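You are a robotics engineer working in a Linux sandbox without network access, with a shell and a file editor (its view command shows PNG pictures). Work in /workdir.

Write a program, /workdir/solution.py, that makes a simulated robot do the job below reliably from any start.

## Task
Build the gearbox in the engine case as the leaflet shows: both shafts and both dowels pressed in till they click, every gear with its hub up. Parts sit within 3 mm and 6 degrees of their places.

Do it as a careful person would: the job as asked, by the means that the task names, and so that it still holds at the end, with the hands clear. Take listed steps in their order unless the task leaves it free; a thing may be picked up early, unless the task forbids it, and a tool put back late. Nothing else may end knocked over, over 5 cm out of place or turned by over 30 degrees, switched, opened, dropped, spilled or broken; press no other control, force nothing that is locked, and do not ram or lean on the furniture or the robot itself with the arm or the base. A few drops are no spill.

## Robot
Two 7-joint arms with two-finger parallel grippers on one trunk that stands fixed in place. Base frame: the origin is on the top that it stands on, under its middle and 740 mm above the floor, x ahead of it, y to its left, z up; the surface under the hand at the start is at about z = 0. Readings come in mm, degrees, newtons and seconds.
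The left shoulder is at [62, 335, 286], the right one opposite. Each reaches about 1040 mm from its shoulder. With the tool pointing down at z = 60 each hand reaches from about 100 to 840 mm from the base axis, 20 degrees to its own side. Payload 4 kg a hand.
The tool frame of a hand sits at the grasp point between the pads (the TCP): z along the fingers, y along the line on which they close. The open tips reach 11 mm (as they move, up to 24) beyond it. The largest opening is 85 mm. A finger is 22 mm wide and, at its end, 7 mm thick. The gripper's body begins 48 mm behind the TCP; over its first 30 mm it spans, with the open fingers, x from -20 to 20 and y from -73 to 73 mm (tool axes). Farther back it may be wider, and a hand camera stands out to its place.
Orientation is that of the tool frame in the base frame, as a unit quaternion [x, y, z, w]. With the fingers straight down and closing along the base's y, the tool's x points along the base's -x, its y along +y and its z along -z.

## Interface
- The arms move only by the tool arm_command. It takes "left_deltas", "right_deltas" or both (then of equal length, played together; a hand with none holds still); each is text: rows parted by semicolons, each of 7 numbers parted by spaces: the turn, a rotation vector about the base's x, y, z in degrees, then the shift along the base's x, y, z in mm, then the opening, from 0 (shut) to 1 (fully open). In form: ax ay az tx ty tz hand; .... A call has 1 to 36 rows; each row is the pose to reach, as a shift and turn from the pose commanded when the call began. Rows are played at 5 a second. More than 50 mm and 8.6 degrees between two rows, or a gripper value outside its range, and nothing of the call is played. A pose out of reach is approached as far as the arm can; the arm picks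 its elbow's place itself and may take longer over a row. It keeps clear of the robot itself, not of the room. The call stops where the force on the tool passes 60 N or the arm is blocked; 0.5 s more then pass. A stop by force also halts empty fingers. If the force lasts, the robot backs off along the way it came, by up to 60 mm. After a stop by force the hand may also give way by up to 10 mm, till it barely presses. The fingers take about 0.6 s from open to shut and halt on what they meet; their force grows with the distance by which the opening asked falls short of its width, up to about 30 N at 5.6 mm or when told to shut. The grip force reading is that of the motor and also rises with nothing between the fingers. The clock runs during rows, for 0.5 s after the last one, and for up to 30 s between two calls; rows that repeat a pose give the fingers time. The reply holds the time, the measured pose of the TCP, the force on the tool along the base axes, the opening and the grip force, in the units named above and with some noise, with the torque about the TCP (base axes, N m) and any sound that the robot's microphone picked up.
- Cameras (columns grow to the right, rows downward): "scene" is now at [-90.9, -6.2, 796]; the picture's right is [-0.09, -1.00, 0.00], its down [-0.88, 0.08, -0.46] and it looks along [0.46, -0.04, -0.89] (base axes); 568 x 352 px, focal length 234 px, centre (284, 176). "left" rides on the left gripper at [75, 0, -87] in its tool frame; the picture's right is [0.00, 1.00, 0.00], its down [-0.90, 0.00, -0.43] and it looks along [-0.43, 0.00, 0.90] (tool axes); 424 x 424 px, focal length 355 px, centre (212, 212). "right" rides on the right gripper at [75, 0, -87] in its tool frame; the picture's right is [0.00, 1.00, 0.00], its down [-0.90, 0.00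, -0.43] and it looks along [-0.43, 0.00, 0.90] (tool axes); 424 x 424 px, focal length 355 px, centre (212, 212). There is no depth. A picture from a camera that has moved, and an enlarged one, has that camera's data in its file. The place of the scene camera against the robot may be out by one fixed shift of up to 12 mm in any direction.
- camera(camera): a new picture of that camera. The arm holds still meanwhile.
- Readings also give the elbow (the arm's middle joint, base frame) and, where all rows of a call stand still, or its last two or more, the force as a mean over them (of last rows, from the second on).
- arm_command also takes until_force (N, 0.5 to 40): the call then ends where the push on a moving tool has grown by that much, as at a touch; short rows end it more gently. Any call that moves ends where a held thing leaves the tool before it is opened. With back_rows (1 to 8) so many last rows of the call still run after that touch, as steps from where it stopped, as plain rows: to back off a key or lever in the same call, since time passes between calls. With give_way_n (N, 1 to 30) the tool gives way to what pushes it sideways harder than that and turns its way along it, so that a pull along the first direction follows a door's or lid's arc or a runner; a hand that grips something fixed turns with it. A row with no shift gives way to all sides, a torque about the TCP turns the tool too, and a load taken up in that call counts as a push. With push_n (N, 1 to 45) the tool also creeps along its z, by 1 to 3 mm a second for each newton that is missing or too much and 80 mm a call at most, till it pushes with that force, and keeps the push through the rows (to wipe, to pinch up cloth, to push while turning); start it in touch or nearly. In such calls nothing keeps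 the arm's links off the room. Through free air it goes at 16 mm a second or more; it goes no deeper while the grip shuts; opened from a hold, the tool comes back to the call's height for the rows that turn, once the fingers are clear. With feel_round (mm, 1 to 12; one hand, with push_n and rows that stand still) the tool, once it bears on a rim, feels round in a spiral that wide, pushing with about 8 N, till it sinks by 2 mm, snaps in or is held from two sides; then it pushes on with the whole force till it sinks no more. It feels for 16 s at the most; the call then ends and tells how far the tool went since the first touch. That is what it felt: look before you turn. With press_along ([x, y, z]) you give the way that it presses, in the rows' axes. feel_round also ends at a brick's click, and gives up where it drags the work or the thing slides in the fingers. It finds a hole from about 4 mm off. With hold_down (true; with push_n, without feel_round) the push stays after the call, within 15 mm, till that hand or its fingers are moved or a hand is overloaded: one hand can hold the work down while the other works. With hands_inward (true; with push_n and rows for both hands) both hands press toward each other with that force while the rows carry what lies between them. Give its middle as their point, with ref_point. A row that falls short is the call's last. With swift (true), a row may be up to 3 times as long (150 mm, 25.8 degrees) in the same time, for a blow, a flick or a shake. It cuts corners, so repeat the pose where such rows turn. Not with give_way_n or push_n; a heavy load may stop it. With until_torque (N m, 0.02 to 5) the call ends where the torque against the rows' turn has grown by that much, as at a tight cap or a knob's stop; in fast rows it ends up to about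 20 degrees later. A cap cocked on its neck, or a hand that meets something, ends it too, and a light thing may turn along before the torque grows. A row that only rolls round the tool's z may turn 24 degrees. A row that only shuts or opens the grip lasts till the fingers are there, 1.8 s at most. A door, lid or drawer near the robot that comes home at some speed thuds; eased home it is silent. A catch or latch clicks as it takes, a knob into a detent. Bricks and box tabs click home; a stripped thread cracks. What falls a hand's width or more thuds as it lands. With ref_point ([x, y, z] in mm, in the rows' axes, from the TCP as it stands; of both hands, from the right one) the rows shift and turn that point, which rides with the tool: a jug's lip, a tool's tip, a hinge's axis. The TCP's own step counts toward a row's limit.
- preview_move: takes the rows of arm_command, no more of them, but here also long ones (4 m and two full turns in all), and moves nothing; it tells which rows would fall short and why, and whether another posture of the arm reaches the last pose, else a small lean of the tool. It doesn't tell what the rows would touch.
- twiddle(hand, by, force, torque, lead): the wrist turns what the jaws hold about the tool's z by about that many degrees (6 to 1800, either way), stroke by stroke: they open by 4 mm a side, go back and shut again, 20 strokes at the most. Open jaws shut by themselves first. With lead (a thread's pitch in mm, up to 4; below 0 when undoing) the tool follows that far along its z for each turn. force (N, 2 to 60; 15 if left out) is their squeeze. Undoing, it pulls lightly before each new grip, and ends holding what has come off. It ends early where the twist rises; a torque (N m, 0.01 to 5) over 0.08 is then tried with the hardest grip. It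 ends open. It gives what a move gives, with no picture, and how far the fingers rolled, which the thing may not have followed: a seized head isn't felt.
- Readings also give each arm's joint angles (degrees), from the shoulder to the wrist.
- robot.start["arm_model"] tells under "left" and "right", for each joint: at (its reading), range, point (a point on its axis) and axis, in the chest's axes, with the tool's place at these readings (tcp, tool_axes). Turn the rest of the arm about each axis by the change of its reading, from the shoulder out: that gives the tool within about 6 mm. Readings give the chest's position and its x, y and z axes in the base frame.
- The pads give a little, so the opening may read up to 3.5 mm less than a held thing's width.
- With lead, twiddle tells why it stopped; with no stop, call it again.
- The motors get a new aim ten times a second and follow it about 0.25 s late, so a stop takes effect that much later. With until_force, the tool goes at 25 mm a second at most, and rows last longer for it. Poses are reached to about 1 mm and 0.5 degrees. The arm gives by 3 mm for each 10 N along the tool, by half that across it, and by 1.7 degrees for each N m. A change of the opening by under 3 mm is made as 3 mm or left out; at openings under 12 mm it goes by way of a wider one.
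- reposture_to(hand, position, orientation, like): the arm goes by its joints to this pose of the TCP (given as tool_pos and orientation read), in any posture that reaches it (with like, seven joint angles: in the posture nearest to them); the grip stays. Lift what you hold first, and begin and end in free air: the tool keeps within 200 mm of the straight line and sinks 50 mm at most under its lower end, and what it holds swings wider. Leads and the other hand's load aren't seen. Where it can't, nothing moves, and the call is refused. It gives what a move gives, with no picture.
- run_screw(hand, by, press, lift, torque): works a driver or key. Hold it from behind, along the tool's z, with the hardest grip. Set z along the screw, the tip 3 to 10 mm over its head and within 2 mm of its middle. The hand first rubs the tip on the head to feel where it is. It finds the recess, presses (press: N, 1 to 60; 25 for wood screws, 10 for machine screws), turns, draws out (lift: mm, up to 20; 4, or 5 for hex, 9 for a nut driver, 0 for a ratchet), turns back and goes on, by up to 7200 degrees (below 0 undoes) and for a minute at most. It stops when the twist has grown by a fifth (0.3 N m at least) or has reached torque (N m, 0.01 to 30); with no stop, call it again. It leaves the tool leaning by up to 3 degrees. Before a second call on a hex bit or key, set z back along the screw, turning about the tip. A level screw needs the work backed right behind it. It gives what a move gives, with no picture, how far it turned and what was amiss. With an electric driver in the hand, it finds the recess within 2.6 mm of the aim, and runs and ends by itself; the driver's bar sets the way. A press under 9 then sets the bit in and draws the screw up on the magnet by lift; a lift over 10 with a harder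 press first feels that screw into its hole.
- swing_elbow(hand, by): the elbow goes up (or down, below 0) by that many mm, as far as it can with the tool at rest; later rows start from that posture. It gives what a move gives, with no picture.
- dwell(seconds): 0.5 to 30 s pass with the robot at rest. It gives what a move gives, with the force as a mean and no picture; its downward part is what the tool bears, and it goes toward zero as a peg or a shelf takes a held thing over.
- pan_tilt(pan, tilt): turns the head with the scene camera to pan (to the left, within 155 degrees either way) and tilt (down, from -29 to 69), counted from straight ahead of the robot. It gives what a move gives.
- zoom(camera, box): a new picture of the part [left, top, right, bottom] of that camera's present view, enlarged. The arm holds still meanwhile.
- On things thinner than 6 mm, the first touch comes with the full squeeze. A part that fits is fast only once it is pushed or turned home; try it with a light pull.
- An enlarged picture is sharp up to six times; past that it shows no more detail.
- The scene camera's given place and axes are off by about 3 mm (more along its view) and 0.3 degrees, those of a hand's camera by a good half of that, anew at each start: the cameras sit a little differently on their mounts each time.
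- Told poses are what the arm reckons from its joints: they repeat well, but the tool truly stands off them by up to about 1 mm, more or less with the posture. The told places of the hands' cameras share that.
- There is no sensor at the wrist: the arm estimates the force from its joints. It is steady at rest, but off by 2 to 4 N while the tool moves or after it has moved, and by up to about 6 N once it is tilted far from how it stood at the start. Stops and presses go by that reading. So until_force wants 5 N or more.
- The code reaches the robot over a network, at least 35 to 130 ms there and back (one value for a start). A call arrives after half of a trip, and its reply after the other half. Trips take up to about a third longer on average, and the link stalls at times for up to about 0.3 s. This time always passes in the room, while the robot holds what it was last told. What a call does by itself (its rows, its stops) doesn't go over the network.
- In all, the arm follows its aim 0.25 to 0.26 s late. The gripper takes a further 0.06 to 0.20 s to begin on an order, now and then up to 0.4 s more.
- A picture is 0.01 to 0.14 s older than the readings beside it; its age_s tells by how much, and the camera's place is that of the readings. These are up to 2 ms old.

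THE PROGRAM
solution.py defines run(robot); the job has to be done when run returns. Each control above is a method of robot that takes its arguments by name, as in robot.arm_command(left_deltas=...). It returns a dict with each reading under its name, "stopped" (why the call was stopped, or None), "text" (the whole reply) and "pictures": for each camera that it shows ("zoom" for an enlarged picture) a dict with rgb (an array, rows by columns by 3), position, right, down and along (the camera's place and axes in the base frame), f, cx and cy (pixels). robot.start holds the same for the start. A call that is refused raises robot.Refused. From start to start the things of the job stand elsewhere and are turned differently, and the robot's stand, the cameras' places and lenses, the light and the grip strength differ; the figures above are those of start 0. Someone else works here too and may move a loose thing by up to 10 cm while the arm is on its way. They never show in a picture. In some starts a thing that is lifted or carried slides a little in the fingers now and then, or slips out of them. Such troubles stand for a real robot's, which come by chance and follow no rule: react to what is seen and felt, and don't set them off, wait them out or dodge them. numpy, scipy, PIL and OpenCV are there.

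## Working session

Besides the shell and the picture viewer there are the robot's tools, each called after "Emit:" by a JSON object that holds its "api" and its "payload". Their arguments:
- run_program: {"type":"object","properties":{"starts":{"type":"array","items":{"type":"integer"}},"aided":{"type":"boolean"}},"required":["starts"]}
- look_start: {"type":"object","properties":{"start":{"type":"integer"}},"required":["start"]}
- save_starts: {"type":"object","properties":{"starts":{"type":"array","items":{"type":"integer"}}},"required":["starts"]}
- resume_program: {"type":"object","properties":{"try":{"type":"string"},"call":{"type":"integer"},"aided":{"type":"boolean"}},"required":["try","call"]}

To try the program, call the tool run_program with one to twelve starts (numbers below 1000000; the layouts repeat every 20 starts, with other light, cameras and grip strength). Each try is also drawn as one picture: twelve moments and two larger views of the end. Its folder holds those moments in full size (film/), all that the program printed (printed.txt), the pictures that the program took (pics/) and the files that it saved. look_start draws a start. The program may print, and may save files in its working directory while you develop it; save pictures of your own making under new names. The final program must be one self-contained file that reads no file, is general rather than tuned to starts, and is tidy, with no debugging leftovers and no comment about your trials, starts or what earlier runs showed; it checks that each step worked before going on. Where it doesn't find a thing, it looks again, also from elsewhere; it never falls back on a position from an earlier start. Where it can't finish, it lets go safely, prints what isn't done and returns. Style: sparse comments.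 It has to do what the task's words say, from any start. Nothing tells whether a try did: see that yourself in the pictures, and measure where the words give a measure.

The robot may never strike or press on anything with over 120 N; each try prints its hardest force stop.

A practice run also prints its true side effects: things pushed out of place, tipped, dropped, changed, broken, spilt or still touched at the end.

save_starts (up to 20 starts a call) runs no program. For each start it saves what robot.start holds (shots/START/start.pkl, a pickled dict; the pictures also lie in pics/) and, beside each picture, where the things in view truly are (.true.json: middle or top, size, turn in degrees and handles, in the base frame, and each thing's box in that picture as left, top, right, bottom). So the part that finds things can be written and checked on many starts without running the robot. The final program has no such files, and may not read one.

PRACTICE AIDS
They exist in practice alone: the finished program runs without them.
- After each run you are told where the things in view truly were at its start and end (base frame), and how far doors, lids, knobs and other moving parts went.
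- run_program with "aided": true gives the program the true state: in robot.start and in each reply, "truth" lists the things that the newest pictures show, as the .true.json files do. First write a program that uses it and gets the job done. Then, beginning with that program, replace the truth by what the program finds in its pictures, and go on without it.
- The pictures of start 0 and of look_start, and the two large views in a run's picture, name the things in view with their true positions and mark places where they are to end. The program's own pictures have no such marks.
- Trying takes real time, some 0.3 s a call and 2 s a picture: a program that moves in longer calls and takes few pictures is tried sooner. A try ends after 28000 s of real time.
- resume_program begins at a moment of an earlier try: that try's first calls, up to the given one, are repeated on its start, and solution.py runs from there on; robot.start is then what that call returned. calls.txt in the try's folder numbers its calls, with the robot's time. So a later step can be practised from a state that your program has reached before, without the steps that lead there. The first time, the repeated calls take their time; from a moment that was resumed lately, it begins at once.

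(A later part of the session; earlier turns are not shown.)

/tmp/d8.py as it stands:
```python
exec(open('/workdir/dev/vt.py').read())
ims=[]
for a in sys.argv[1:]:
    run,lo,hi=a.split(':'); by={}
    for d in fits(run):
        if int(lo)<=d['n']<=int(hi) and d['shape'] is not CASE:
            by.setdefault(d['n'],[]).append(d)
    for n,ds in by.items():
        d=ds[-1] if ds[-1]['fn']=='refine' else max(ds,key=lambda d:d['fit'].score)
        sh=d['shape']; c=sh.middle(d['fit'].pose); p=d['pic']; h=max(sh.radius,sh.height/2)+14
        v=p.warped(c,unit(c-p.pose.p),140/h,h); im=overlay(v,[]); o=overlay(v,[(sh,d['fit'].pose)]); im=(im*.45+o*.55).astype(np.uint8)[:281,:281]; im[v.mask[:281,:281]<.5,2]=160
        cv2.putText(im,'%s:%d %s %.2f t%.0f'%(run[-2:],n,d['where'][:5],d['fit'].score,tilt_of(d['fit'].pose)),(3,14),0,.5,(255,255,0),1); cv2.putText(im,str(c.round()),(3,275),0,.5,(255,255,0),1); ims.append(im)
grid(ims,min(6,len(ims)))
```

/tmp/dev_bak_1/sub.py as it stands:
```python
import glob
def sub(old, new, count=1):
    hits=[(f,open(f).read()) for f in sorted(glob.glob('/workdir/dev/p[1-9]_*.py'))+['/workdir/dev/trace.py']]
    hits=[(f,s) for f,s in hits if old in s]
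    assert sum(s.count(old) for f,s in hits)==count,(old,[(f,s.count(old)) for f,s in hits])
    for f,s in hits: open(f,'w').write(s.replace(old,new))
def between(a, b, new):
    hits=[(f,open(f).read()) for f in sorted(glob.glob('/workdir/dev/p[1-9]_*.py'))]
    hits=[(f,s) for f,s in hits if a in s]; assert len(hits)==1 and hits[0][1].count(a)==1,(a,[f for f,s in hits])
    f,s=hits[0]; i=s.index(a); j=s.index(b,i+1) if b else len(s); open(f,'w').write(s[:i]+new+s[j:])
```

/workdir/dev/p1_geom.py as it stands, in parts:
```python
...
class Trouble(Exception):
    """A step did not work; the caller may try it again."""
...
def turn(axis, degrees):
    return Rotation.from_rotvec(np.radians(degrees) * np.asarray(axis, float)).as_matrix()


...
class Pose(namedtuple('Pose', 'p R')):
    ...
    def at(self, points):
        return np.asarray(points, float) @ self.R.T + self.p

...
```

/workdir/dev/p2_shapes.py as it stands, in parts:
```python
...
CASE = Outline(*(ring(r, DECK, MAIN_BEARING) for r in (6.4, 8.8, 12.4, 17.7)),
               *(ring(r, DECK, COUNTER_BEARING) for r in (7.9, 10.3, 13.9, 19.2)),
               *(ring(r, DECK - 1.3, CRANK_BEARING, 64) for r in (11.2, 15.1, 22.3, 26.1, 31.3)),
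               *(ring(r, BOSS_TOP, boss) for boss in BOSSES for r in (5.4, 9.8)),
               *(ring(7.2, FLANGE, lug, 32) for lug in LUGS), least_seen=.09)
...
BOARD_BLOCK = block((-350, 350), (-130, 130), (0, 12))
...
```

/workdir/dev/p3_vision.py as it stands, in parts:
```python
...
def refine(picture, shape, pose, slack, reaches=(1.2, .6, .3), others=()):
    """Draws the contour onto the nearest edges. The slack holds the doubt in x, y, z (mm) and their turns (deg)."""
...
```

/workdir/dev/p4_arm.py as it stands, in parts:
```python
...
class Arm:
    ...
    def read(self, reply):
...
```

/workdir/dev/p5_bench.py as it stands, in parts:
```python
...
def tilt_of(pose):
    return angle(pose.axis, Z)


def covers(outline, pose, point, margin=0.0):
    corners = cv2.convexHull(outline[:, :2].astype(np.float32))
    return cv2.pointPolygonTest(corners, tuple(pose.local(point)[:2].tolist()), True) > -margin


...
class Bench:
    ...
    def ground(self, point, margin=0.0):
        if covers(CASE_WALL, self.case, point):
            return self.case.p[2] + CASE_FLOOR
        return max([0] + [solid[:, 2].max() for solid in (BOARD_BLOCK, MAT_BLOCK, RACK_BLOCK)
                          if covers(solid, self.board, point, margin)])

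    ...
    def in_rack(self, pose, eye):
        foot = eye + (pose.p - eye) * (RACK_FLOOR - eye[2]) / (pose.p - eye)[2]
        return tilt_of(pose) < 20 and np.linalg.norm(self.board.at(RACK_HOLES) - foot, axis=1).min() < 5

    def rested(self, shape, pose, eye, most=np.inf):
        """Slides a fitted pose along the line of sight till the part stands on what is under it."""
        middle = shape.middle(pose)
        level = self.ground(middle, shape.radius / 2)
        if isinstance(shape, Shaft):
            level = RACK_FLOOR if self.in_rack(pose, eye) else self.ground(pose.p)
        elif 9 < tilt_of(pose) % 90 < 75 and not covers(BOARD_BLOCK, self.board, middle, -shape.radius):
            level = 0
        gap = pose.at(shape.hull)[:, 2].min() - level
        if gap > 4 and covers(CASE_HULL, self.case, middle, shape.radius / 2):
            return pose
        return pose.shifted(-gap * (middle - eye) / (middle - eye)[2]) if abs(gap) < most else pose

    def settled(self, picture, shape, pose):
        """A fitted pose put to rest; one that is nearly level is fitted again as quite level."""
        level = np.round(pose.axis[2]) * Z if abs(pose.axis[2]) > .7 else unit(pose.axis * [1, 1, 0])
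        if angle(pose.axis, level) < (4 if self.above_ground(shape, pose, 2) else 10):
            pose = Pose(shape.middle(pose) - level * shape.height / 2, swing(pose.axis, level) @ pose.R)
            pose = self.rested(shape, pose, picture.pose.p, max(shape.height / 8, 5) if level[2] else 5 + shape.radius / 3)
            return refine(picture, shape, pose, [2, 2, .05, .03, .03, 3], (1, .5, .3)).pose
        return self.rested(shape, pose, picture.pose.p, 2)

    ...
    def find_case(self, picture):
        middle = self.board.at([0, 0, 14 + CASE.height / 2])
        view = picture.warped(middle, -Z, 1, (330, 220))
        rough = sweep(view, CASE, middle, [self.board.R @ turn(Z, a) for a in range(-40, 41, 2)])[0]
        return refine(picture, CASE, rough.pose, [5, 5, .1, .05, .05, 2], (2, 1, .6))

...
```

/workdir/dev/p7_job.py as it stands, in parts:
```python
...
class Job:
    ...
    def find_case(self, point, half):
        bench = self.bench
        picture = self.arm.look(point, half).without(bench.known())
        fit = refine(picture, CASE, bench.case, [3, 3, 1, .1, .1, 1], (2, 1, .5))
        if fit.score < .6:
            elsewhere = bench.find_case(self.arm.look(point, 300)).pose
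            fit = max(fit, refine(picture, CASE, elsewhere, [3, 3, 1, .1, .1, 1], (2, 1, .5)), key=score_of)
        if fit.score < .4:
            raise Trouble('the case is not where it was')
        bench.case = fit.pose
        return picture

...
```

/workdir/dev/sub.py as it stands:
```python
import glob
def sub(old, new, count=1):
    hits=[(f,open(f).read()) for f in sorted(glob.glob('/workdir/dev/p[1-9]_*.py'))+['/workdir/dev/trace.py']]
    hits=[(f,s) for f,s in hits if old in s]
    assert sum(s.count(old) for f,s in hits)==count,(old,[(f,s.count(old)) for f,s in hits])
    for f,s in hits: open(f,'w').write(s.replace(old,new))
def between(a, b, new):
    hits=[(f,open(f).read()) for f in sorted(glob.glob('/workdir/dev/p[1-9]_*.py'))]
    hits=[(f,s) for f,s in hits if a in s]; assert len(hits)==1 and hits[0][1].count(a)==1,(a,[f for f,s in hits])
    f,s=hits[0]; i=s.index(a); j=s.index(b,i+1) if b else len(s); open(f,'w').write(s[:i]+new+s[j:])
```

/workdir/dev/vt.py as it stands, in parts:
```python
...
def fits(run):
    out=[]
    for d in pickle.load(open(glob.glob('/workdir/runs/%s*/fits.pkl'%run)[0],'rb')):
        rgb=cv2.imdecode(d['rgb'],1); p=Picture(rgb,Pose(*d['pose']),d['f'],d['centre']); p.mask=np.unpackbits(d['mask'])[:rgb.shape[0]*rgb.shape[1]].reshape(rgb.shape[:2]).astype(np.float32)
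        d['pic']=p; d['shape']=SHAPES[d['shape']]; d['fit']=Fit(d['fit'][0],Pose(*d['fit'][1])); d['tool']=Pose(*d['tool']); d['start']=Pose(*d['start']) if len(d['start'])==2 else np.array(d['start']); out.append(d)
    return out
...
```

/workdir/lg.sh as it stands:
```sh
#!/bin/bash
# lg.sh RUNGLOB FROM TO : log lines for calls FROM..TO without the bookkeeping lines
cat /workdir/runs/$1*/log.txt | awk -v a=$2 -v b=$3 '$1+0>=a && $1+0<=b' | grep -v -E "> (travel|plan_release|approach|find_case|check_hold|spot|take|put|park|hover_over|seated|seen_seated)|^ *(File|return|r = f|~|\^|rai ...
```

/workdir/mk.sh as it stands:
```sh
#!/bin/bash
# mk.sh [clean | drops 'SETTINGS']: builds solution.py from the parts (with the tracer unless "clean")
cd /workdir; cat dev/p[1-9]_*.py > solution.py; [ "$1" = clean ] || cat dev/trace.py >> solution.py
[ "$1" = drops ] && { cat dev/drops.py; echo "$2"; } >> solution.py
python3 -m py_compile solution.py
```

View /tmp/m.png

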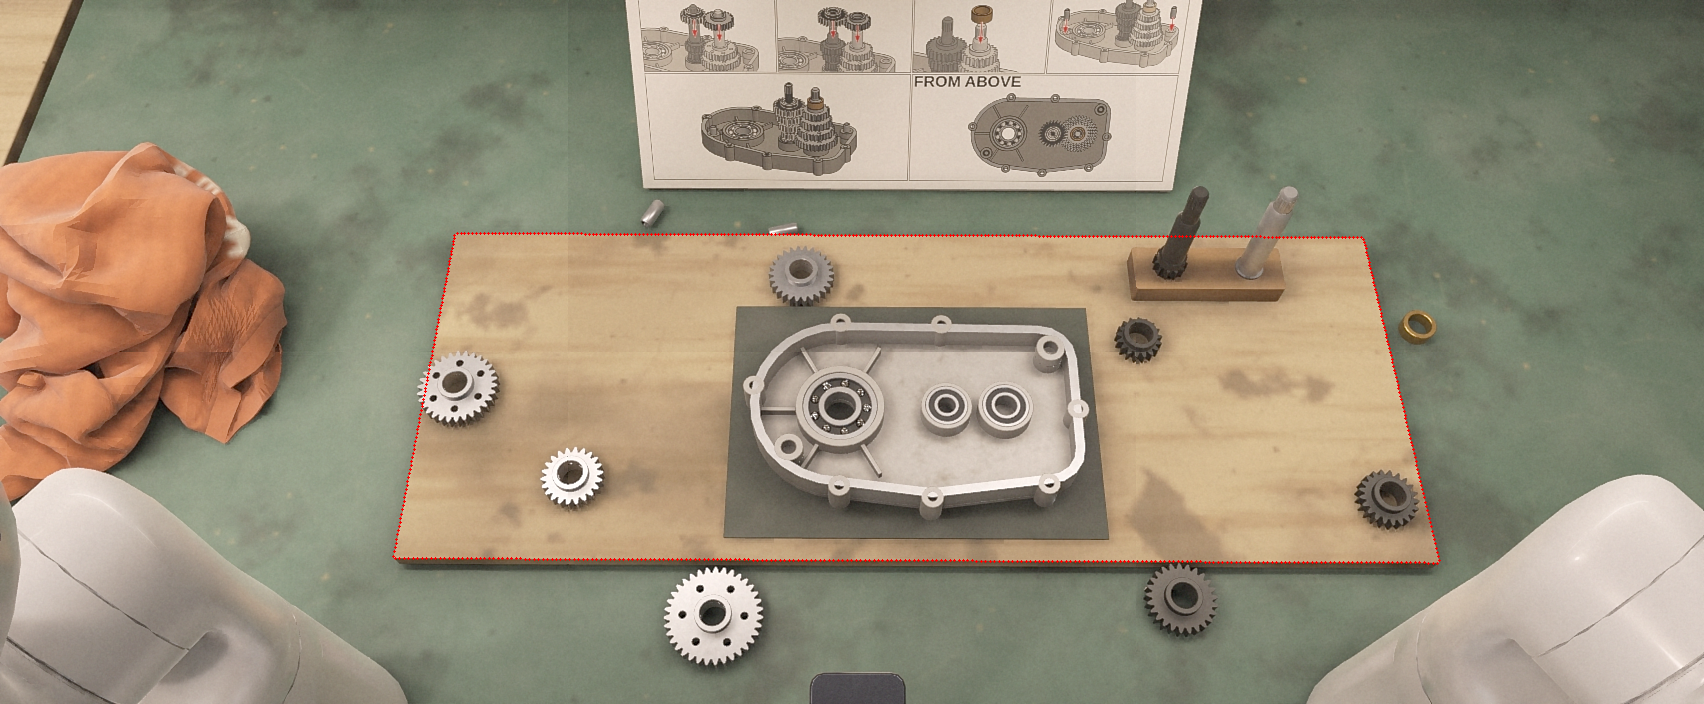

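```bash
cd /workdir && cat > /tmp/c5.py <<'E'
exec(open('/workdir/dev/vt.py').read())
import os
sc=[]
for run in sys.argv[1:]:
    F=[d for d in fits(run) if d['shape'] is CASE and d['where']=='find_case']
    b=Bench(); 
    row=[]
    for d in F:
        if d['pic'].pose.p[2]>600: continue
        b.board=Pose(d['start'].p*[1,1,0],turn(Z,-90)); t=time.time()
        g=b.find_case(d['pic']).pose; f=refine(d['pic'],CASE,g,[3,3,1,.1,.1,1],(2,1,.5))
        row.append('%.2f'%d['fit'].score+('' if abs(f.score-d['fit'].score)<.04 else '(%d: %.2f %s)'%(d['n'],f.score,(f.pose.p-d['fit'].pose.p).round(1))))
    print(run,*row,'%.1fs'%(time.time()-t))
E
python3 /tmp/c5.py 034_start118 034_start11{0,1,2,3} 2>&1 | cut -c1-900
```

```text
034_start118 0.60(23: 0.88 [-0.8  2.7  3.5]) 0.36(33: 0.83 [-0.2  3.6  0.9]) 0.73 0.83 0.86 0.86 0.85 0.5s
034_start110 0.39(24: 0.87 [ 4.8 -1.8 -0.1]) 0.86 0.87 0.92 0.83 0.83 0.79 0.76 0.83 0.88 0.78 0.86 0.77(248: 0.17 [ 39.9 -37.3   1.4]) 0.88 0.91(361: 0.12 [ 41.3 -75.9   0.4]) 0.5s
034_start111 0.87 0.84 0.79 0.82 0.88 0.85 0.80 0.85 0.83 0.77 0.87 0.91 0.82(333: 0.14 [ 45.  -32.6   0.6]) 0.5s
034_start112 -0.01(23: 0.88 [ -8.4 -10.1   0.3]) 0.87 0.88 0.89 0.79 0.87 0.81 0.85 0.82 0.87 0.77 0.80 0.76(226: 0.81 [-0.2 -0.2  0.9]) 0.91 0.87(316: 0.12 [ 45.5 -78.5   0.7]) 0.5s
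034_start113 0.47(23: 0.87 [-3.1  1.   0.6]) 0.86 0.87 0.89 0.78 0.87 0.87 0.86 0.88 0.85 0.85 0.83 0.81 0.89 0.91(321: 0.11 [ 40.6 -76.3  -0. ]) 0.5s
```

```bash
cd /workdir && python3 - <<'E'
import glob,re,collections
h=collections.Counter(); low=[]
for f in sorted(glob.glob('runs/0[23]*/log.txt')):
    L=open(f).read().split('\n')
    for i,l in enumerate(L):
        if '> find_case' in l:
            s=[]
            for m in L[i+1:i+5]:
                if '~ refine' in m: s.append(float(m.split('refine')[1].split()[0]))
                else: break
            if s:
                b=max(s[0],s[-1]); h[round(b*20)/20]+=1
                if b<.68: low.append((f.split('/')[1],l.split()[0],s))
print(sorted(h.items())); print(low)
E
```

```text
[(0.0, 3), (0.4, 1), (0.45, 1), (0.55, 1), (0.6, 7), (0.65, 5), (0.7, 11), (0.75, 94), (0.8, 289), (0.85, 367), (0.9, 207), (0.95, 4)]
[('020_start7', '22', [0.65]), ('021_start7', '22', [0.66]), ('023_start44', '52', [0.63]), ('031_start81', '121', [0.6, 0.42, 0.6]), ('031_start81', '139', [0.62]), ('031_start81', '275', [0.02, 0.1, -0.01]), ('031_start81', '313', [-0.01, 0.12, 0.02]), ('031_start81', '349', [0.02, 0.13, 0.01]), ('032_start100', '238', [0.62]), ('032_start102', '116', [0.35, 0.32, 0.59]), ('032_start102', '138', [0.6, 0.29, 0.59]), ('032_start102', '160', [0.62]), ('032_start102', '201', [0.27, 0.18, 0.38]), ('032_start102', '216', [0.5, 0.27, 0.57]), ('032_start106', '62', [0.56, 0.62, 0.63]), ('032_start106', '131', [0.22, 0.29, 0.46]), ('032_start106', '156', [0.22, 0.42, 0.64]), ('034_start118', '22', [0.6])]
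```

```bash
cd /workdir && python3 - <<'E'
exec(open('dev/sub.py').read())
sub('''        if fit.score < .6:
            elsewhere''','''        if fit.score < .72:
            elsewhere''')
sub('''        if fit.score < .4:
            raise Trouble('the case is not where it was')''','''        if fit.score < .5:
            raise Trouble('the case is not where it was')''')
sub("axis=1).min() < 5","axis=1).min() < 9")
E
./lg.sh 034_start110 250 270 170 | grep -v "rep "; python3 /tmp/d8.py 034_start110:250:266
```

```text
250 444.4 . arm r [326.1 47. 162.7] az105 t7.8 F [0.2 1.2 1.3] w 23.9 
251 447.1 . arm r {'uf': 8} [325.4 47.4 126.3] az105 t7.8 F [-0.4 0.4 3.1] w 23.9 
252 448.3 . arm r [325.2 46.4 125.4] az105 t7.8 F [0.2 1. 1.4] w 35.7 
253 449.7 . arm r [325.9 46.3 170.7] az105 t7.8 F [-1.3 1.5 0.3] w 35.7 
254 449.7 ~ polish 0.96 [325.5 46.7 105.6] moved [-0.4 0.7 1.4] tilt 2.4
254 449.7 = True TRUE [325.0, 47.0, 105.0] t0 err [ 0.9 -1. -0.8] None
254 449.7 > advance first dowel
255 451.7 . arm r [325.7 47.3 179.6] az105 t7.8 F [-1.7 2. 0.5] w 43.7 
256 452.7 . arm r [325.4 47. 189.9] az105 t7.8 F [-0.3 0.4 -0.2] w 43.7 
258 458.4 . arm r [399.1 14.3 91.2] az182 t25.5 F [ 0. 0.4 -0.4] w 43.7 
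258 458.4 > examine first dowel
259 458.4 ~ find 0.81 [413.9 23. 20.6] moved [-1.8 -0.6 1.5] tilt 77.7
259 458.4 = True TRUE [416.0, 24.0, 19.0] t79 err [-2.7 -1.1 2.2] t78
260 460.7 . arm r [397.5 13.1 93.8] az183 t25.2 F [-0.6 -0.5 0.6] w 23.5 
260 460.7 = grasp 12.8 right [405.1 17.5 45.5] w 10 open 24
261 461.9 . arm r [398. 13.6 63.8] az183 t25.2 F [-1.3 0. 0.6] w 23.5 
262 461.9 ~ polish 0.54 [413.7 23.2 20.6] moved [ 0.3 0.3 -0.6] tilt 77.7
263 464.0 . arm r {'uf': 8} [406. 17.7 45.1] az183 t25.2 F [-1.9 -0.3 1. ] w 23.5 
264 465.3 . arm r [405.8 17.6 45.1] az183 t25.2 F [-0.7 1.2 -1.9] w 0.0 ['row 2 : the held thing left the tool']
264 465.3 TROUBLE the first dowel is not between the fingers
264 465.3 > recover first dowel
265 466.5 . arm r [405.8 17.6 45. ] az183 t25.2 F [-0.6 0.9 -1.5] w 10.1 
265 466.5 > survey 
266 467.8 . arm r [405.6 17.6 100.2] az183 t25.2 F [-0.3 0.7 -1. ] w 10.1 
269 475.4 . arm r [ 149.9 -474.5 280.2] az-20 t0.2 F [0.6 0.3 1. ] w 10.1 
```

View /tmp/m.png

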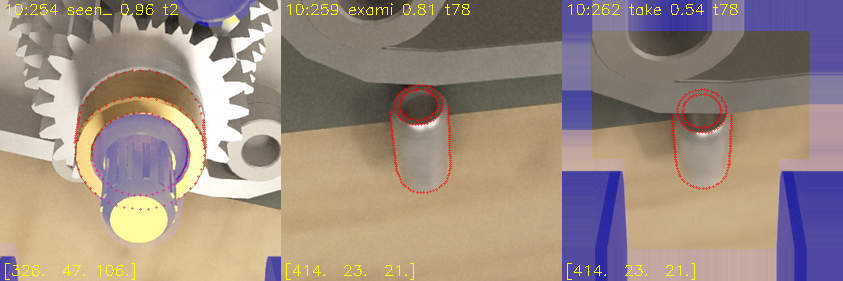

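```bash
cd /workdir && python3 - <<'E'
exec(open('dev/sub.py').read())
sub('''        elif 9 < tilt_of(pose) % 90 < 75 and not covers(BOARD_BLOCK, self.board, middle, -shape.radius):
            level = 0
''','''        elif 9 < tilt_of(pose) % 90 < 81:
            level = min(self.ground(point, -2) for point in pose.at(shape.hull))
''')
sub("return self.rested(shape, pose, picture.pose.p, 2)","return self.rested(shape, pose, picture.pose.p, 2 + 15 / shape.radius)")
E
cat /tmp/a8.py; python3 /tmp/a8.py 2>&1 | tail -25
```

```text
exec(open('/workdir/dev/vt.py').read())
for n,pic,T in surveys():
    if len(sys.argv)>1 and str(n) not in sys.argv: continue
    t0=time.time(); B=Bench(); b=B.find_board(pic)
    tc=[np.array(t['centre']) for t in T if t['name']=='left engine case'][0]
    off=b.pose.p-[tc[0]+29,tc[1],0]; pic.pose=pic.pose.shifted(-off); B.board=b.pose.shifted(-off)
    B.case=B.find_case(pic).pose; B.leaflet=B.find_leaflet(pic).pose
    B.scan(pic,B.board.p,(480,240),B.parts); s=''
    for p in B.parts:
        tr=[t for t in T if t['name']==(p.name if p.shape is not DOWEL else 'hollow dowel')]
        if p.pose is None: s+=' MISS:'+p.name; continue
        m=p.shape.middle(p.pose)
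        if not tr: s+=' ?'; continue
        t=min(tr,key=lambda t:np.linalg.norm(m-t['centre'])); d=np.linalg.norm(m-t['centre']); dt=abs(tilt_of(p.pose)-t['tilt']); dt=min(dt,abs(180-tilt_of(p.pose)-t['tilt'])) if p.shape.two_way else dt
        s+=' %.0f'%d+('(t%.0f)'%dt if dt>6 else '')
    print(n,'%.0fs'%(time.time()-t0),s)
    if len(sys.argv)>1: Image.fromarray(overlay(pic,[(p.shape,p.pose) for p in B.parts if p.pose is not None],1,1)).save('/tmp/m.png')
20 6s  1 2 1 1 0 1 1 0 1 2 0 2
21 6s  1 1 1 1 1 1 1 1 1 1 1 1
22 10s  1 1 1 1 1 0 2 1 1 1 1 1
23 12s  0 1 0 0 0 0 0 0 0 0 0 0
24 6s  2 3 3 3 1 2 3 2 1 3 1 3
25 9s  1 1 1 1 1 1 1 2 1 1 1 1
26 11s  0 1 1 MISS:large silver gear MISS:small black gear 0 1 1 0 0 0 1
27 12s  1 1 1 1 1 1 1 1 1 1 1 1
28 8s  1 1 1 1 1 1 1 1 1 1 1 0
29 9s  0 1 0 1 0 0 1 1 0 1 1 0
30 9s  1 1 MISS:largest silver gear 1 1 1 1 1 1 1 0 1
```

```bash
cd /workdir && ./mk.sh
```

```text
(no output)
```

Emit:
{"api": "run_program", "payload": {"starts": [118,119,120,121,122,123,124,125,126,127,128,129], "aided": true}}

```text
start 118: the program ran to its end; ended at 638 s after 366 calls; force stops 0; side effects: none; picture: runs/035_start118/film.png
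truly, at the start (base frame, mm): largest silver gear middle [133.0, 94.0, 8.0], turned 89.0 degrees; small black gear middle [336.0, -205.0, 20.0], turned -117.0 degrees; large silver gear middle [294.0, 284.0, 20.0], turned 123.0 degrees; middle black gear middle [213.0, -361.0, 20.0], turned -105.0 degrees; small silver gear middle [389.0, 42.0, 20.0], turned -95.0 degrees; large black gear middle [146.0, -215.0, 8.0], turned -166.0 degrees; smallest silver gear middle [226.0, 195.0, 20.0], turned -138.0 degrees; bronze bush middle [354.0, -417.0, 6.0], turned 80.0 degrees; black main shaft middle [390.0, -230.0, 71.0], turned -90.0 degrees; silver countershaft middle [390.0, -290.0, 71.0], turned -90.0 degrees; hollow dowel middle [438.0, 58.0, 5.0], turned -164.0 degrees; hollow dowel middle [454.0, 161.0, 5.0], turned 63.0 degrees; gearbox leaflet middle [575.0, -40.0, 133.0], turned -90.0 degrees; left engine case middle [271.0, -40.0, 27.0], turned -90.0 degrees; gearbox parts board middle [300.0, -40.0, 15.0], turned -90.0 degrees
truly, at the end (base frame, mm): largest silver gear middle [275.0, -103.0, 44.0], turned 55.0 degrees; large silver gear middle [275.0, -103.0, 60.0], turned 155.0 degrees; small silver gear middle [275.0, -103.0, 76.0], turned -110.0 degrees; large black gear middle [275.0, -62.0, 92.0], turned -76.0 degrees; smallest silver gear middle [275.0, -103.0, 92.0], turned -123.0 degrees; bronze bush middle [275.0, -103.0, 105.0], turned 80.0 degrees; black main shaft middle [275.0, -62.0, 75.0], turned -31.0 degrees; silver countershaft middle [275.0, -103.0, 75.0], turned -59.0 degrees; hollow dowel middle [318.0, -136.0, 41.0], turned -166.0 degrees; hollow dowel middle [241.0, 47.0, 41.0], turned 63.0 degrees; orange shop t-shirt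 middle [358.0, 533.0, 44.0], its own corners (two of the hem, then the upper outer ends) [[350.0, 627.0, 3.0], [376.0, 523.0, 2.0], [229.0, 614.0, 12.0], [417.0, 602.0, 1.0]], the middle of its top edge [326.0, 423.0, 5.0], 12% lying open
fitted 12, 366 calls, sim 638 s, real 490 s ['244:first dowel has been moved']

start 119: the program ran to its end; ended at 586 s after 345 calls; force stops 0; side effects: none; picture: runs/035_start119/film.png
truly, at the start (base frame, mm): largest silver gear middle [208.0, 175.0, 20.0], turned -15.0 degrees; small black gear middle [446.0, -137.0, 8.0], turned 51.0 degrees; large silver gear middle [253.0, 274.0, 20.0], turned 116.0 degrees; middle black gear middle [191.0, -313.0, 20.0], turned -18.0 degrees; small silver gear middle [354.0, 164.0, 20.0], turned 73.0 degrees; large black gear middle [134.0, -133.0, 8.0], turned 170.0 degrees; smallest silver gear middle [142.0, 252.0, 8.0], turned 105.0 degrees; bronze bush middle [418.0, -365.0, 18.0], turned 115.0 degrees; black main shaft middle [390.0, -230.0, 71.0], turned -90.0 degrees; silver countershaft middle [390.0, -290.0, 71.0], turned -90.0 degrees; hollow dowel middle [407.0, -164.0, 17.0], turned 49.0 degrees; hollow dowel middle [444.0, 122.0, 5.0], turned -107.0 degrees; gearbox leaflet middle [575.0, -40.0, 133.0], turned -90.0 degrees; gearbox parts board middle [300.0, -40.0, 15.0], turned -90.0 degrees; left engine case middle [271.0, -40.0, 27.0], turned -90.0 degrees
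truly, at the end (base frame, mm): largest silver gear middle [275.0, -103.0, 44.0], turned -12.0 degrees; large silver gear middle [275.0, -103.0, 60.0], turned 114.0 degrees; small silver gear middle [275.0, -103.0, 76.0], turned 88.0 degrees; large black gear middle [275.0, -62.0, 92.0], turned -115.0 degrees; smallest silver gear middle [275.0, -103.0, 92.0], turned 30.0 degrees; black main shaft middle [275.0, -62.0, 75.0], turned -60.0 degrees; hollow dowel middle [318.0, -136.0, 41.0], turned 176.0 degrees; orange shop t-shirt middle [357.0, 533.0, 44.0], its own corners (two of the hem, then the upper outer ends) [[349.0, 627.0, 3.0], [376.0, 523.0, 2.0], [229.0, 614.0, 12.0], [417.0, 602.0, 1.0]], the middle of its top edge [326.0, 423.0, 5.0], 12% lying open
fitted 12, 345 calls, sim 586 s, real 492 s []

start 120: the program ran to its end; ended at 594 s after 352 calls; force stops 0; side effects: none; picture: runs/035_start120/film.png
truly, at the start (base frame, mm): largest silver gear middle [201.0, 300.0, 15.0], turned 144.0 degrees; small black gear middle [457.0, -138.0, 20.0], turned -168.0 degrees; large silver gear middle [341.0, 234.0, 20.0], turned -17.0 degrees; middle black gear middle [275.0, -330.0, 20.0], turned -90.0 degrees; small silver gear middle [441.0, 57.0, 20.0], turned 95.0 degrees; large black gear middle [200.0, -289.0, 14.0], turned -86.0 degrees; smallest silver gear middle [233.0, 156.0, 20.0], turned 115.0 degrees; bronze bush middle [297.0, -425.0, 6.0], turned 160.0 degrees; black main shaft middle [440.0, -230.0, 71.0], turned -90.0 degrees; silver countershaft middle [440.0, -290.0, 71.0], turned -90.0 degrees; hollow dowel middle [500.0, 59.0, 5.0], turned 135.0 degrees; hollow dowel middle [420.0, -115.0, 17.0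], turned -4.0 degrees; gearbox leaflet middle [625.0, -40.0, 133.0], turned -90.0 degrees; left engine case middle [321.0, -40.0, 27.0], turned -90.0 degrees; gearbox parts board middle [350.0, -40.0, 15.0], turned -90.0 degrees
truly, at the end (base frame, mm): largest silver gear middle [325.0, -103.0, 44.0], turned 100.0 degrees; large silver gear middle [325.0, -103.0, 60.0], turned -94.0 degrees; small silver gear middle [325.0, -104.0, 76.0], turned 51.0 degrees; large black gear middle [326.0, -62.0, 92.0], turned -12.0 degrees; smallest silver gear middle [325.0, -103.0, 92.0], turned 56.0 degrees; black main shaft middle [325.0, -62.0, 75.0], turned -75.0 degrees; hollow dowel middle [368.0, -137.0, 41.0], turned -136.0 degrees; orange shop t-shirt middle [408.0, 533.0, 44.0], its own corners (two of the hem, then the upper outer ends) [[400.0, 627.0, 3.0], [426.0, 523.0, 2.0], [279.0, 614.0, 12.0], [467.0, 602.0, 1.0]], the middle of its top edge [376.0, 423.0, 5.0], 12% lying open
fitted 12, 351 calls, sim 594 s, real 470 s ['242:first dowel slipped out']

start 121: the program ran to its end; ended at 587 s after 330 calls; force stops 0; side effects: none; picture: runs/035_start121/film.png
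truly, at the start (base frame, mm): largest silver gear middle [223.0, 175.0, 20.0], turned -73.0 degrees; small black gear middle [384.0, -223.0, 20.0], turned -66.0 degrees; large silver gear middle [427.0, 305.0, 20.0], turned 36.0 degrees; middle black gear middle [185.0, -326.0, 8.0], turned -21.0 degrees; small silver gear middle [475.0, 84.0, 20.0], turned -78.0 degrees; large black gear middle [180.0, -84.0, 8.0], turned 13.0 degrees; smallest silver gear middle [269.0, 288.0, 20.0], turned -101.0 degrees; black main shaft middle [440.0, -230.0, 71.0], turned -90.0 degrees; silver countershaft middle [440.0, -290.0, 71.0], turned -90.0 degrees; hollow dowel middle [461.0, -137.0, 17.0], turned 101.0 degrees; hollow dowel middle [424.0, -31.0, 18.0], turned -73.0 degrees; left engine case middle [321.0, -40.0, 27.0], turned -90.0 degrees; gearbox parts board middle [350.0, -40.0, 15.0], turned -90.0 degrees; gearbox leaflet middle [618.0, -31.0, 133.0], turned -90.0 degrees
truly, at the end (base frame, mm): largest silver gear middle [325.0, -103.0, 44.0], turned -118.0 degrees; large silver gear middle [326.0, -103.0, 60.0], turned -13.0 degrees; small silver gear middle [325.0, -103.0, 76.0], turned -78.0 degrees; large black gear middle [326.0, -62.0, 92.0], turned -62.0 degrees; smallest silver gear middle [326.0, -103.0, 92.0], turned -71.0 degrees; black main shaft middle [325.0, -62.0, 75.0], turned -45.0 degrees; hollow dowel middle [368.0, -136.0, 41.0], turned 76.0 degrees; hollow dowel middle [290.0, 46.0, 42.0], turned -157.0 degrees; orange shop t-shirt middle [407.0, 533.0, 44.0], its own corners (two of the hem, then the upper outer ends) [[399.0, 627.0, 3.0], [426.0, 523.0, 2.0], [279.0, 614.0, 12.0], [467.0, 602.0, 1.0]], the middle of its top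 edge [376.0, 423.0, 5.0], 12% lying open
fitted 12, 329 calls, sim 587 s, real 465 s []

start 122: the program ran to its end; ended at 568 s after 326 calls; force stops 0; side effects: none; picture: runs/035_start122/film.png
truly, at the start (base frame, mm): largest silver gear middle [237.0, 308.0, 20.0], turned 127.0 degrees; small black gear middle [475.0, 150.0, 20.0], turned 147.0 degrees; large silver gear middle [296.0, 426.0, 15.0], turned -55.0 degrees; middle black gear middle [196.0, -278.0, 8.0], turned -45.0 degrees; small silver gear middle [457.0, 35.0, 20.0], turned 3.0 degrees; large black gear middle [180.0, -62.0, 8.0], turned -147.0 degrees; smallest silver gear middle [197.0, 181.0, 8.0], turned 133.0 degrees; bronze bush middle [476.0, -248.0, 18.0], turned -88.0 degrees; black main shaft middle [440.0, -130.0, 71.0], turned -90.0 degrees; silver countershaft middle [440.0, -190.0, 71.0], turned -90.0 degrees; gearbox leaflet middle [616.0, 7.0, 133.0], turned -91.0 degrees; left engine case middle [321.0, 60.0, 27.0], turned -90.0 degrees; gearbox parts board middle [350.0, 60.0, 15.0], turned -90.0 degrees; orange shop t-shirt middle [407.0, 633.0, 44.0], its own corners (two of the hem, then the upper outer ends) [[399.0, 727.0, 3.0], [426.0, 623.0, 2.0], [279.0, 714.0, 12.0], [467.0, 702.0, 1.0]], the middle of its top edge [375.0, 523.0, 5.0], 12% lying open
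truly, at the end (base frame, mm): largest silver gear middle [325.0, -3.0, 44.0], turned 94.0 degrees; small black gear middle [325.0, 38.0, 60.0], turned 116.0 degrees; large silver gear middle [325.0, -3.0, 60.0], turned 107.0 degrees; small silver gear middle [325.0, -3.0, 76.0], turned -11.0 degrees; large black gear middle [325.0, 38.0, 92.0], turned 138.0 degrees; smallest silver gear middle [325.0, -3.0, 92.0], turned 58.0 degrees; black main shaft middle [325.0, 38.0, 75.0], turned -45.0 degrees; hollow dowel middle [368.0, -36.0, 41.0], turned 89.0 degrees; orange shop t-shirt middle [407.0, 633.0, 44.0], its own corners (two of the hem, then the upper outer ends) [[399.0, 727.0, 3.0], [426.0, 623.0, 2.0], [279.0, 714.0, 12.0], [467.0, 702.0, 1.0]], the middle of its top edge [375.0, 523.0, 5.0], 12% lying open
fitted 12, 326 calls, sim 568 s, real 482 s []

start 123: the program ran to its end; ended at 931 s after 522 calls; force stops 0; side effects: none; picture: runs/035_start123/film.png
truly, at the start (base frame, mm): largest silver gear middle [127.0, 121.0, 8.0], turned 13.0 degrees; small black gear middle [248.0, -228.0, 20.0], turned -175.0 degrees; large silver gear middle [405.0, 318.0, 17.0], turned 160.0 degrees; middle black gear middle [205.0, -357.0, 20.0], turned -38.0 degrees; small silver gear middle [313.0, 138.0, 20.0], turned -112.0 degrees; large black gear middle [150.0, -121.0, 14.0], turned -84.0 degrees; smallest silver gear middle [149.0, 266.0, 8.0], turned 57.0 degrees; bronze bush middle [271.0, -373.0, 18.0], turned 36.0 degrees; black main shaft middle [390.0, -230.0, 71.0], turned -90.0 degrees; silver countershaft middle [390.0, -290.0, 71.0], turned -90.0 degrees; hollow dowel middle [364.0, 109.0, 17.0], turned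 -90.0 degrees; gearbox leaflet middle [565.0, -91.0, 133.0], turned -90.0 degrees; gearbox parts board middle [300.0, -40.0, 15.0], turned -90.0 degrees; left engine case middle [271.0, -40.0, 27.0], turned -90.0 degrees
truly, at the end (base frame, mm): largest silver gear middle [275.0, -103.0, 44.0], turned -76.0 degrees; large silver gear middle [275.0, -103.0, 60.0], turned 130.0 degrees; small silver gear middle [275.0, -103.0, 76.0], turned -112.0 degrees; large black gear middle [275.0, -62.0, 92.0], turned 5.0 degrees; smallest silver gear middle [276.0, -103.0, 92.0], turned 131.0 degrees; black main shaft middle [275.0, -62.0, 75.0], turned -62.0 degrees; hollow dowel middle [318.0, -136.0, 41.0], turned -102.0 degrees; orange shop t-shirt middle [357.0, 533.0, 44.0], its own corners (two of the hem, then the upper outer ends) [[349.0, 627.0, 3.0], [376.0, 523.0, 2.0], [229.0, 614.0, 12.0], [417.0, 602.0, 1.0]], the middle of its top edge [326.0, 423.0, 5.0], 12% lying open
fitted 12, 521 calls, sim 931 s, real 619 s ['73:largest silver gear slipped out', '168:middle black gear has been moved', '291:first dowel slipped out', '421:second dowel slipped out', '457:second dowel slipped out']

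start 124: the program ran to its end; ended at 622 s after 388 calls; force stops 0; side effects: none; picture: runs/035_start124/film.png
truly, at the start (base frame, mm): largest silver gear middle [235.0, 286.0, 20.0], turned -122.0 degrees; small black gear middle [449.0, 34.0, 20.0], turned 32.0 degrees; large silver gear middle [430.0, 296.0, 20.0], turned -16.0 degrees; middle black gear middle [183.0, -326.0, 8.0], turned 73.0 degrees; small silver gear middle [469.0, 101.0, 20.0], turned 113.0 degrees; large black gear middle [199.0, -107.0, 14.0], turned -139.0 degrees; smallest silver gear middle [191.0, 185.0, 8.0], turned -30.0 degrees; bronze bush middle [204.0, -418.0, 6.0], turned 160.0 degrees; black main shaft middle [440.0, -230.0, 71.0], turned -90.0 degrees; silver countershaft middle [440.0, -290.0, 71.0], turned -90.0 degrees; hollow dowel middle [310.0, 118.0, 17.0], turned 146.0 degrees; hollow dowel middle [501.0, 177.0, 5.0], turned 177.0 degrees; left engine case middle [321.0, -40.0, 27.0], turned -90.0 degrees; gearbox parts board middle [350.0, -40.0, 15.0], turned -90.0 degrees; gearbox leaflet middle [621.0, 4.0, 133.0], turned -87.0 degrees
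truly, at the end (base frame, mm): largest silver gear middle [326.0, -103.0, 44.0], turned -93.0 degrees; small black gear middle [325.0, -62.0, 60.0], turned 2.0 degrees; large silver gear middle [325.0, -103.0, 60.0], turned -66.0 degrees; small silver gear middle [325.0, -103.0, 76.0], turned 111.0 degrees; large black gear middle [325.0, -62.0, 92.0], turned -71.0 degrees; smallest silver gear middle [326.0, -103.0, 92.0], turned -104.0 degrees; black main shaft middle [325.0, -62.0, 75.0], turned -61.0 degrees; hollow dowel middle [291.0, 47.0, 41.0], turned 117.0 degrees; hollow dowel middle [368.0, -136.0, 41.0], turned -166.0 degrees; orange shop t-shirt middle [407.0, 533.0, 44.0], its own corners (two of the hem, then the upper outer ends) [[399.0, 627.0, 3.0], [426.0, 523.0, 2.0], [279.0, 614.0, 12.0], [467.0, 602.0, 1.0]], the middle of its top edge [376.0, 423.0, 5.0], 12% lying open
fitted 12, 388 calls, sim 622 s, real 459 s ['194:large black gear slipped out', '219:large black gear slipped out', '263:bronze bush slipped out']

start 125: the program ran to its end; ended at 544 s after 317 calls; force stops 0; side effects: none; picture: runs/035_start125/film.png
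truly, at the start (base frame, mm): largest silver gear middle [144.0, 133.0, 14.0], turned -160.0 degrees; small black gear middle [306.0, -141.0, 20.0], turned -180.0 degrees; large silver gear middle [394.0, 325.0, 20.0], turned 13.0 degrees; middle black gear middle [162.0, -321.0, 16.0], turned 68.0 degrees; small silver gear middle [390.0, -100.0, 20.0], turned -51.0 degrees; large black gear middle [150.0, -91.0, 14.0], turned 67.0 degrees; smallest silver gear middle [159.0, 214.0, 15.0], turned 48.0 degrees; bronze bush middle [243.0, -380.0, 6.0], turned -27.0 degrees; black main shaft middle [390.0, -180.0, 71.0], turned -90.0 degrees; silver countershaft middle [390.0, -240.0, 71.0], turned -90.0 degrees; gearbox leaflet middle [558.0, 21.0, 133.0], turned -94.0 degrees; gearbox parts board middle [300.0, 10.0, 15.0], turned -90.0 degrees; left engine case middle [271.0, 10.0, 27.0], turned -90.0 degrees
truly, at the end (base frame, mm): largest silver gear middle [275.0, -53.0, 44.0], turned 170.0 degrees; large silver gear middle [275.0, -53.0, 60.0], turned -107.0 degrees; small silver gear middle [275.0, -53.0, 76.0], turned -51.0 degrees; large black gear middle [275.0, -12.0, 92.0], turned 156.0 degrees; smallest silver gear middle [275.0, -53.0, 92.0], turned -45.0 degrees; black main shaft middle [275.0, -12.0, 75.0], turned -30.0 degrees; hollow dowel middle [318.0, -86.0, 41.0], turned -22.0 degrees; orange shop t-shirt middle [358.0, 583.0, 44.0], its own corners (two of the hem, then the upper outer ends) [[350.0, 677.0, 3.0], [376.0, 573.0, 2.0], [229.0, 664.0, 12.0], [417.0, 652.0, 1.0]], the middle of its top edge [326.0, 473.0, 5.0], 12% lying open
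fitted 12, 317 calls, sim 544 s, real 413 s []

start 126: the program ran to its end; ended at 631 s after 357 calls; force stops 0; side effects: none; picture: runs/035_start126/film.png
truly, at the start (base frame, mm): largest silver gear middle [175.0, 319.0, 20.0], turned 154.0 degrees; small black gear middle [440.0, 88.0, 15.0], turned 49.0 degrees; large silver gear middle [200.0, 437.0, 8.0], turned -54.0 degrees; middle black gear middle [194.0, -245.0, 20.0], turned 138.0 degrees; small silver gear middle [423.0, 176.0, 20.0], turned 103.0 degrees; large black gear middle [121.0, -70.0, 8.0], turned 12.0 degrees; smallest silver gear middle [134.0, 196.0, 8.0], turned 145.0 degrees; bronze bush middle [351.0, -172.0, 18.0], turned 95.0 degrees; black main shaft middle [390.0, -130.0, 71.0], turned -90.0 degrees; silver countershaft middle [390.0, -190.0, 71.0], turned -90.0 degrees; hollow dowel middle [392.0, 229.0, 17.0], turned -38.0 degrees; hollow dowel middle [422.0, -162.0, 17.0], turned 177.0 degrees; gearbox leaflet middle [575.0, 47.0, 133.0], turned -88.0 degrees; gearbox parts board middle [300.0, 60.0, 15.0], turned -90.0 degrees; left engine case middle [271.0, 60.0, 27.0], turned -90.0 degrees; orange shop t-shirt middle [358.0, 633.0, 44.0], its own corners (two of the hem, then the upper outer ends) [[350.0, 727.0, 3.0], [376.0, 623.0, 2.0], [229.0, 714.0, 12.0], [417.0, 702.0, 1.0]], the middle of its top edge [326.0, 523.0, 5.0], 12% lying open
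truly, at the end (base frame, mm): largest silver gear middle [275.0, -3.0, 44.0], turned 137.0 degrees; small black gear middle [275.0, 38.0, 60.0], turned -14.0 degrees; large silver gear middle [275.0, -3.0, 60.0], turned 126.0 degrees; small silver gear middle [275.0, -3.0, 76.0], turned 88.0 degrees; large black gear middle [275.0, 38.0, 92.0], turned 72.0 degrees; smallest silver gear middle [276.0, -3.0, 92.0], turned 85.0 degrees; black main shaft middle [275.0, 38.0, 75.0], turned -44.0 degrees; hollow dowel middle [241.0, 147.0, 41.0], turned -167.0 degrees; hollow dowel middle [318.0, -36.0, 41.0], turned -151.0 degrees; orange shop t-shirt middle [358.0, 633.0, 44.0], its own corners (two of the hem, then the upper outer ends) [[350.0, 727.0, 3.0], [376.0, 623.0, 2.0], [229.0, 714.0, 12.0], [417.0, 702.0, 1.0]], the middle of its top edge [326.0, 523.0, 5.0], 12% lying open
fitted 12, 357 calls, sim 631 s, real 486 s []

start 127: the program ran to its end; ended at 549 s after 316 calls; force stops 0; side effects: none; picture: runs/035_start127/film.png
truly, at the start (base frame, mm): largest silver gear middle [133.0, 68.0, 8.0], turned 101.0 degrees; small black gear middle [414.0, -190.0, 20.0], turned -126.0 degrees; large silver gear middle [341.0, 222.0, 20.0], turned 113.0 degrees; middle black gear middle [175.0, -357.0, 20.0], turned 16.0 degrees; small silver gear middle [378.0, 114.0, 20.0], turned -121.0 degrees; large black gear middle [153.0, -131.0, 15.0], turned 56.0 degrees; smallest silver gear middle [202.0, 193.0, 20.0], turned 81.0 degrees; bronze bush middle [378.0, -438.0, 18.0], turned 7.0 degrees; black main shaft middle [390.0, -280.0, 71.0], turned -90.0 degrees; silver countershaft middle [390.0, -340.0, 71.0], turned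 -90.0 degrees; hollow dowel middle [255.0, -270.0, 17.0], turned 105.0 degrees; hollow dowel middle [427.0, -55.0, 17.0], turned 134.0 degrees; gearbox leaflet middle [561.0, -59.0, 133.0], turned -88.0 degrees; left engine case middle [271.0, -90.0, 27.0], turned -90.0 degrees; gearbox parts board middle [300.0, -90.0, 15.0], turned -90.0 degrees
truly, at the end (base frame, mm): largest silver gear middle [275.0, -153.0, 44.0], turned 39.0 degrees; small black gear middle [275.0, -112.0, 60.0], turned -116.0 degrees; large silver gear middle [275.0, -153.0, 60.0], turned 25.0 degrees; small silver gear middle [275.0, -153.0, 76.0], turned -92.0 degrees; large black gear middle [275.0, -112.0, 92.0], turned 160.0 degrees; smallest silver gear middle [275.0, -153.0, 92.0], turned 76.0 degrees; black main shaft middle [275.0, -112.0, 75.0], turned -61.0 degrees; hollow dowel middle [318.0, -186.0, 41.0], turned 127.0 degrees; orange shop t-shirt middle [357.0, 483.0, 44.0], its own corners (two of the hem, then the upper outer ends) [[349.0, 577.0, 3.0], [376.0, 473.0, 2.0], [229.0, 564.0, 12.0], [417.0, 552.0, 1.0]], the middle of its top edge [326.0, 373.0, 5.0], 12% lying open
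fitted 12, 316 calls, sim 549 s, real 402 s []

start 128: the program ran to its end; ended at 599 s after 334 calls; force stops 0; side effects: none; picture: runs/035_start128/film.png
truly, at the start (base frame, mm): largest silver gear middle [126.0, 190.0, 8.0], turned 3.0 degrees; small black gear middle [418.0, 128.0, 20.0], turned 112.0 degrees; large silver gear middle [422.0, 381.0, 20.0], turned 166.0 degrees; middle black gear middle [207.0, -198.0, 20.0], turned 61.0 degrees; small silver gear middle [356.0, 265.0, 20.0], turned -143.0 degrees; large black gear middle [310.0, -174.0, 20.0], turned -51.0 degrees; smallest silver gear middle [219.0, 396.0, 20.0], turned 159.0 degrees; bronze bush middle [272.0, -248.0, 18.0], turned -113.0 degrees; black main shaft middle [390.0, -130.0, 71.0], turned -90.0 degrees; silver countershaft middle [390.0, -190.0, 71.0], turned -90.0 degrees; hollow dowel middle [273.0, -121.0, 17.0], turned -105.0 degrees; hollow dowel middle [298.0, -97.0, 17.0], turned 2.0 degrees; left engine case middle [271.0, 60.0, 27.0], turned -90.0 degrees; gearbox parts board middle [300.0, 60.0, 15.0], turned -90.0 degrees; gearbox leaflet middle [566.0, 108.0, 133.0], turned -93.0 degrees; orange shop t-shirt middle [357.0, 633.0, 44.0], its own corners (two of the hem, then the upper outer ends) [[349.0, 727.0, 3.0], [376.0, 623.0, 2.0], [229.0, 714.0, 12.0], [417.0, 702.0, 1.0]], the middle of its top edge [325.0, 523.0, 5.0], 12% lying open
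truly, at the end (base frame, mm): largest silver gear middle [275.0, -3.0, 44.0], turned -23.0 degrees; small black gear middle [276.0, 38.0, 60.0], turned 115.0 degrees; large silver gear middle [275.0, -3.0, 60.0], turned 47.0 degrees; small silver gear middle [276.0, -3.0, 76.0], turned 141.0 degrees; large black gear middle [275.0, 38.0, 92.0], turned -51.0 degrees; smallest silver gear middle [275.0, -3.0, 92.0], turned 69.0 degrees; black main shaft middle [275.0, 38.0, 75.0], turned -60.0 degrees; hollow dowel middle [318.0, -36.0, 41.0], turned -96.0 degrees; orange shop t-shirt middle [357.0, 633.0, 44.0], its own corners (two of the hem, then the upper outer ends) [[349.0, 727.0, 3.0], [376.0, 623.0, 2.0], [229.0, 714.0, 12.0], [417.0, 702.0, 1.0]], the middle of its top edge [325.0, 523.0, 5.0], 12% lying open
fitted 12, 333 calls, sim 599 s, real 452 s []

start 129: the program ran to its end; ended at 508 s after 313 calls; force stops 0; side effects: none; picture: runs/035_start129/film.png
truly, at the start (base frame, mm): largest silver gear middle [199.0, 174.0, 15.0], turned -164.0 degrees; small black gear middle [328.0, -264.0, 20.0], turned 144.0 degrees; large silver gear middle [369.0, 290.0, 20.0], turned 35.0 degrees; middle black gear middle [199.0, -371.0, 8.0], turned -20.0 degrees; small silver gear middle [449.0, 67.0, 20.0], turned 7.0 degrees; large black gear middle [184.0, -36.0, 8.0], turned 155.0 degrees; smallest silver gear middle [209.0, 294.0, 15.0], turned 32.0 degrees; bronze bush middle [452.0, -379.0, 18.0], turned 115.0 degrees; black main shaft middle [440.0, -230.0, 71.0], turned -90.0 degrees; silver countershaft middle [440.0, -290.0, 71.0], turned -90.0 degrees; hollow dowel middle [410.0, 125.0, 17.0], turned -168.0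 degrees; hollow dowel middle [479.0, -125.0, 17.0], turned -140.0 degrees; gearbox leaflet middle [613.0, -43.0, 133.0], turned -89.0 degrees; left engine case middle [321.0, -40.0, 27.0], turned -90.0 degrees; gearbox parts board middle [350.0, -40.0, 15.0], turned -90.0 degrees
truly, at the end (base frame, mm): largest silver gear middle [325.0, -103.0, 44.0], turned 152.0 degrees; large silver gear middle [325.0, -103.0, 60.0], turned 82.0 degrees; small silver gear middle [326.0, -103.0, 76.0], turned -38.0 degrees; large black gear middle [325.0, -62.0, 92.0], turned 80.0 degrees; smallest silver gear middle [325.0, -103.0, 92.0], turned -30.0 degrees; black main shaft middle [325.0, -62.0, 75.0], turned -45.0 degrees; hollow dowel middle [291.0, 47.0, 41.0], turned -12.0 degrees; hollow dowel middle [368.0, -136.0, 41.0], turned 0.0 degrees; orange shop t-shirt middle [407.0, 533.0, 44.0], its own corners (two of the hem, then the upper outer ends) [[399.0, 627.0, 3.0], [426.0, 523.0, 2.0], [279.0, 614.0, 12.0], [467.0, 602.0, 1.0]], the middle of its top edge [376.0, 423.0, 5.0], 12% lying open
fitted 12, 312 calls, sim 508 s, real 422 s []
```

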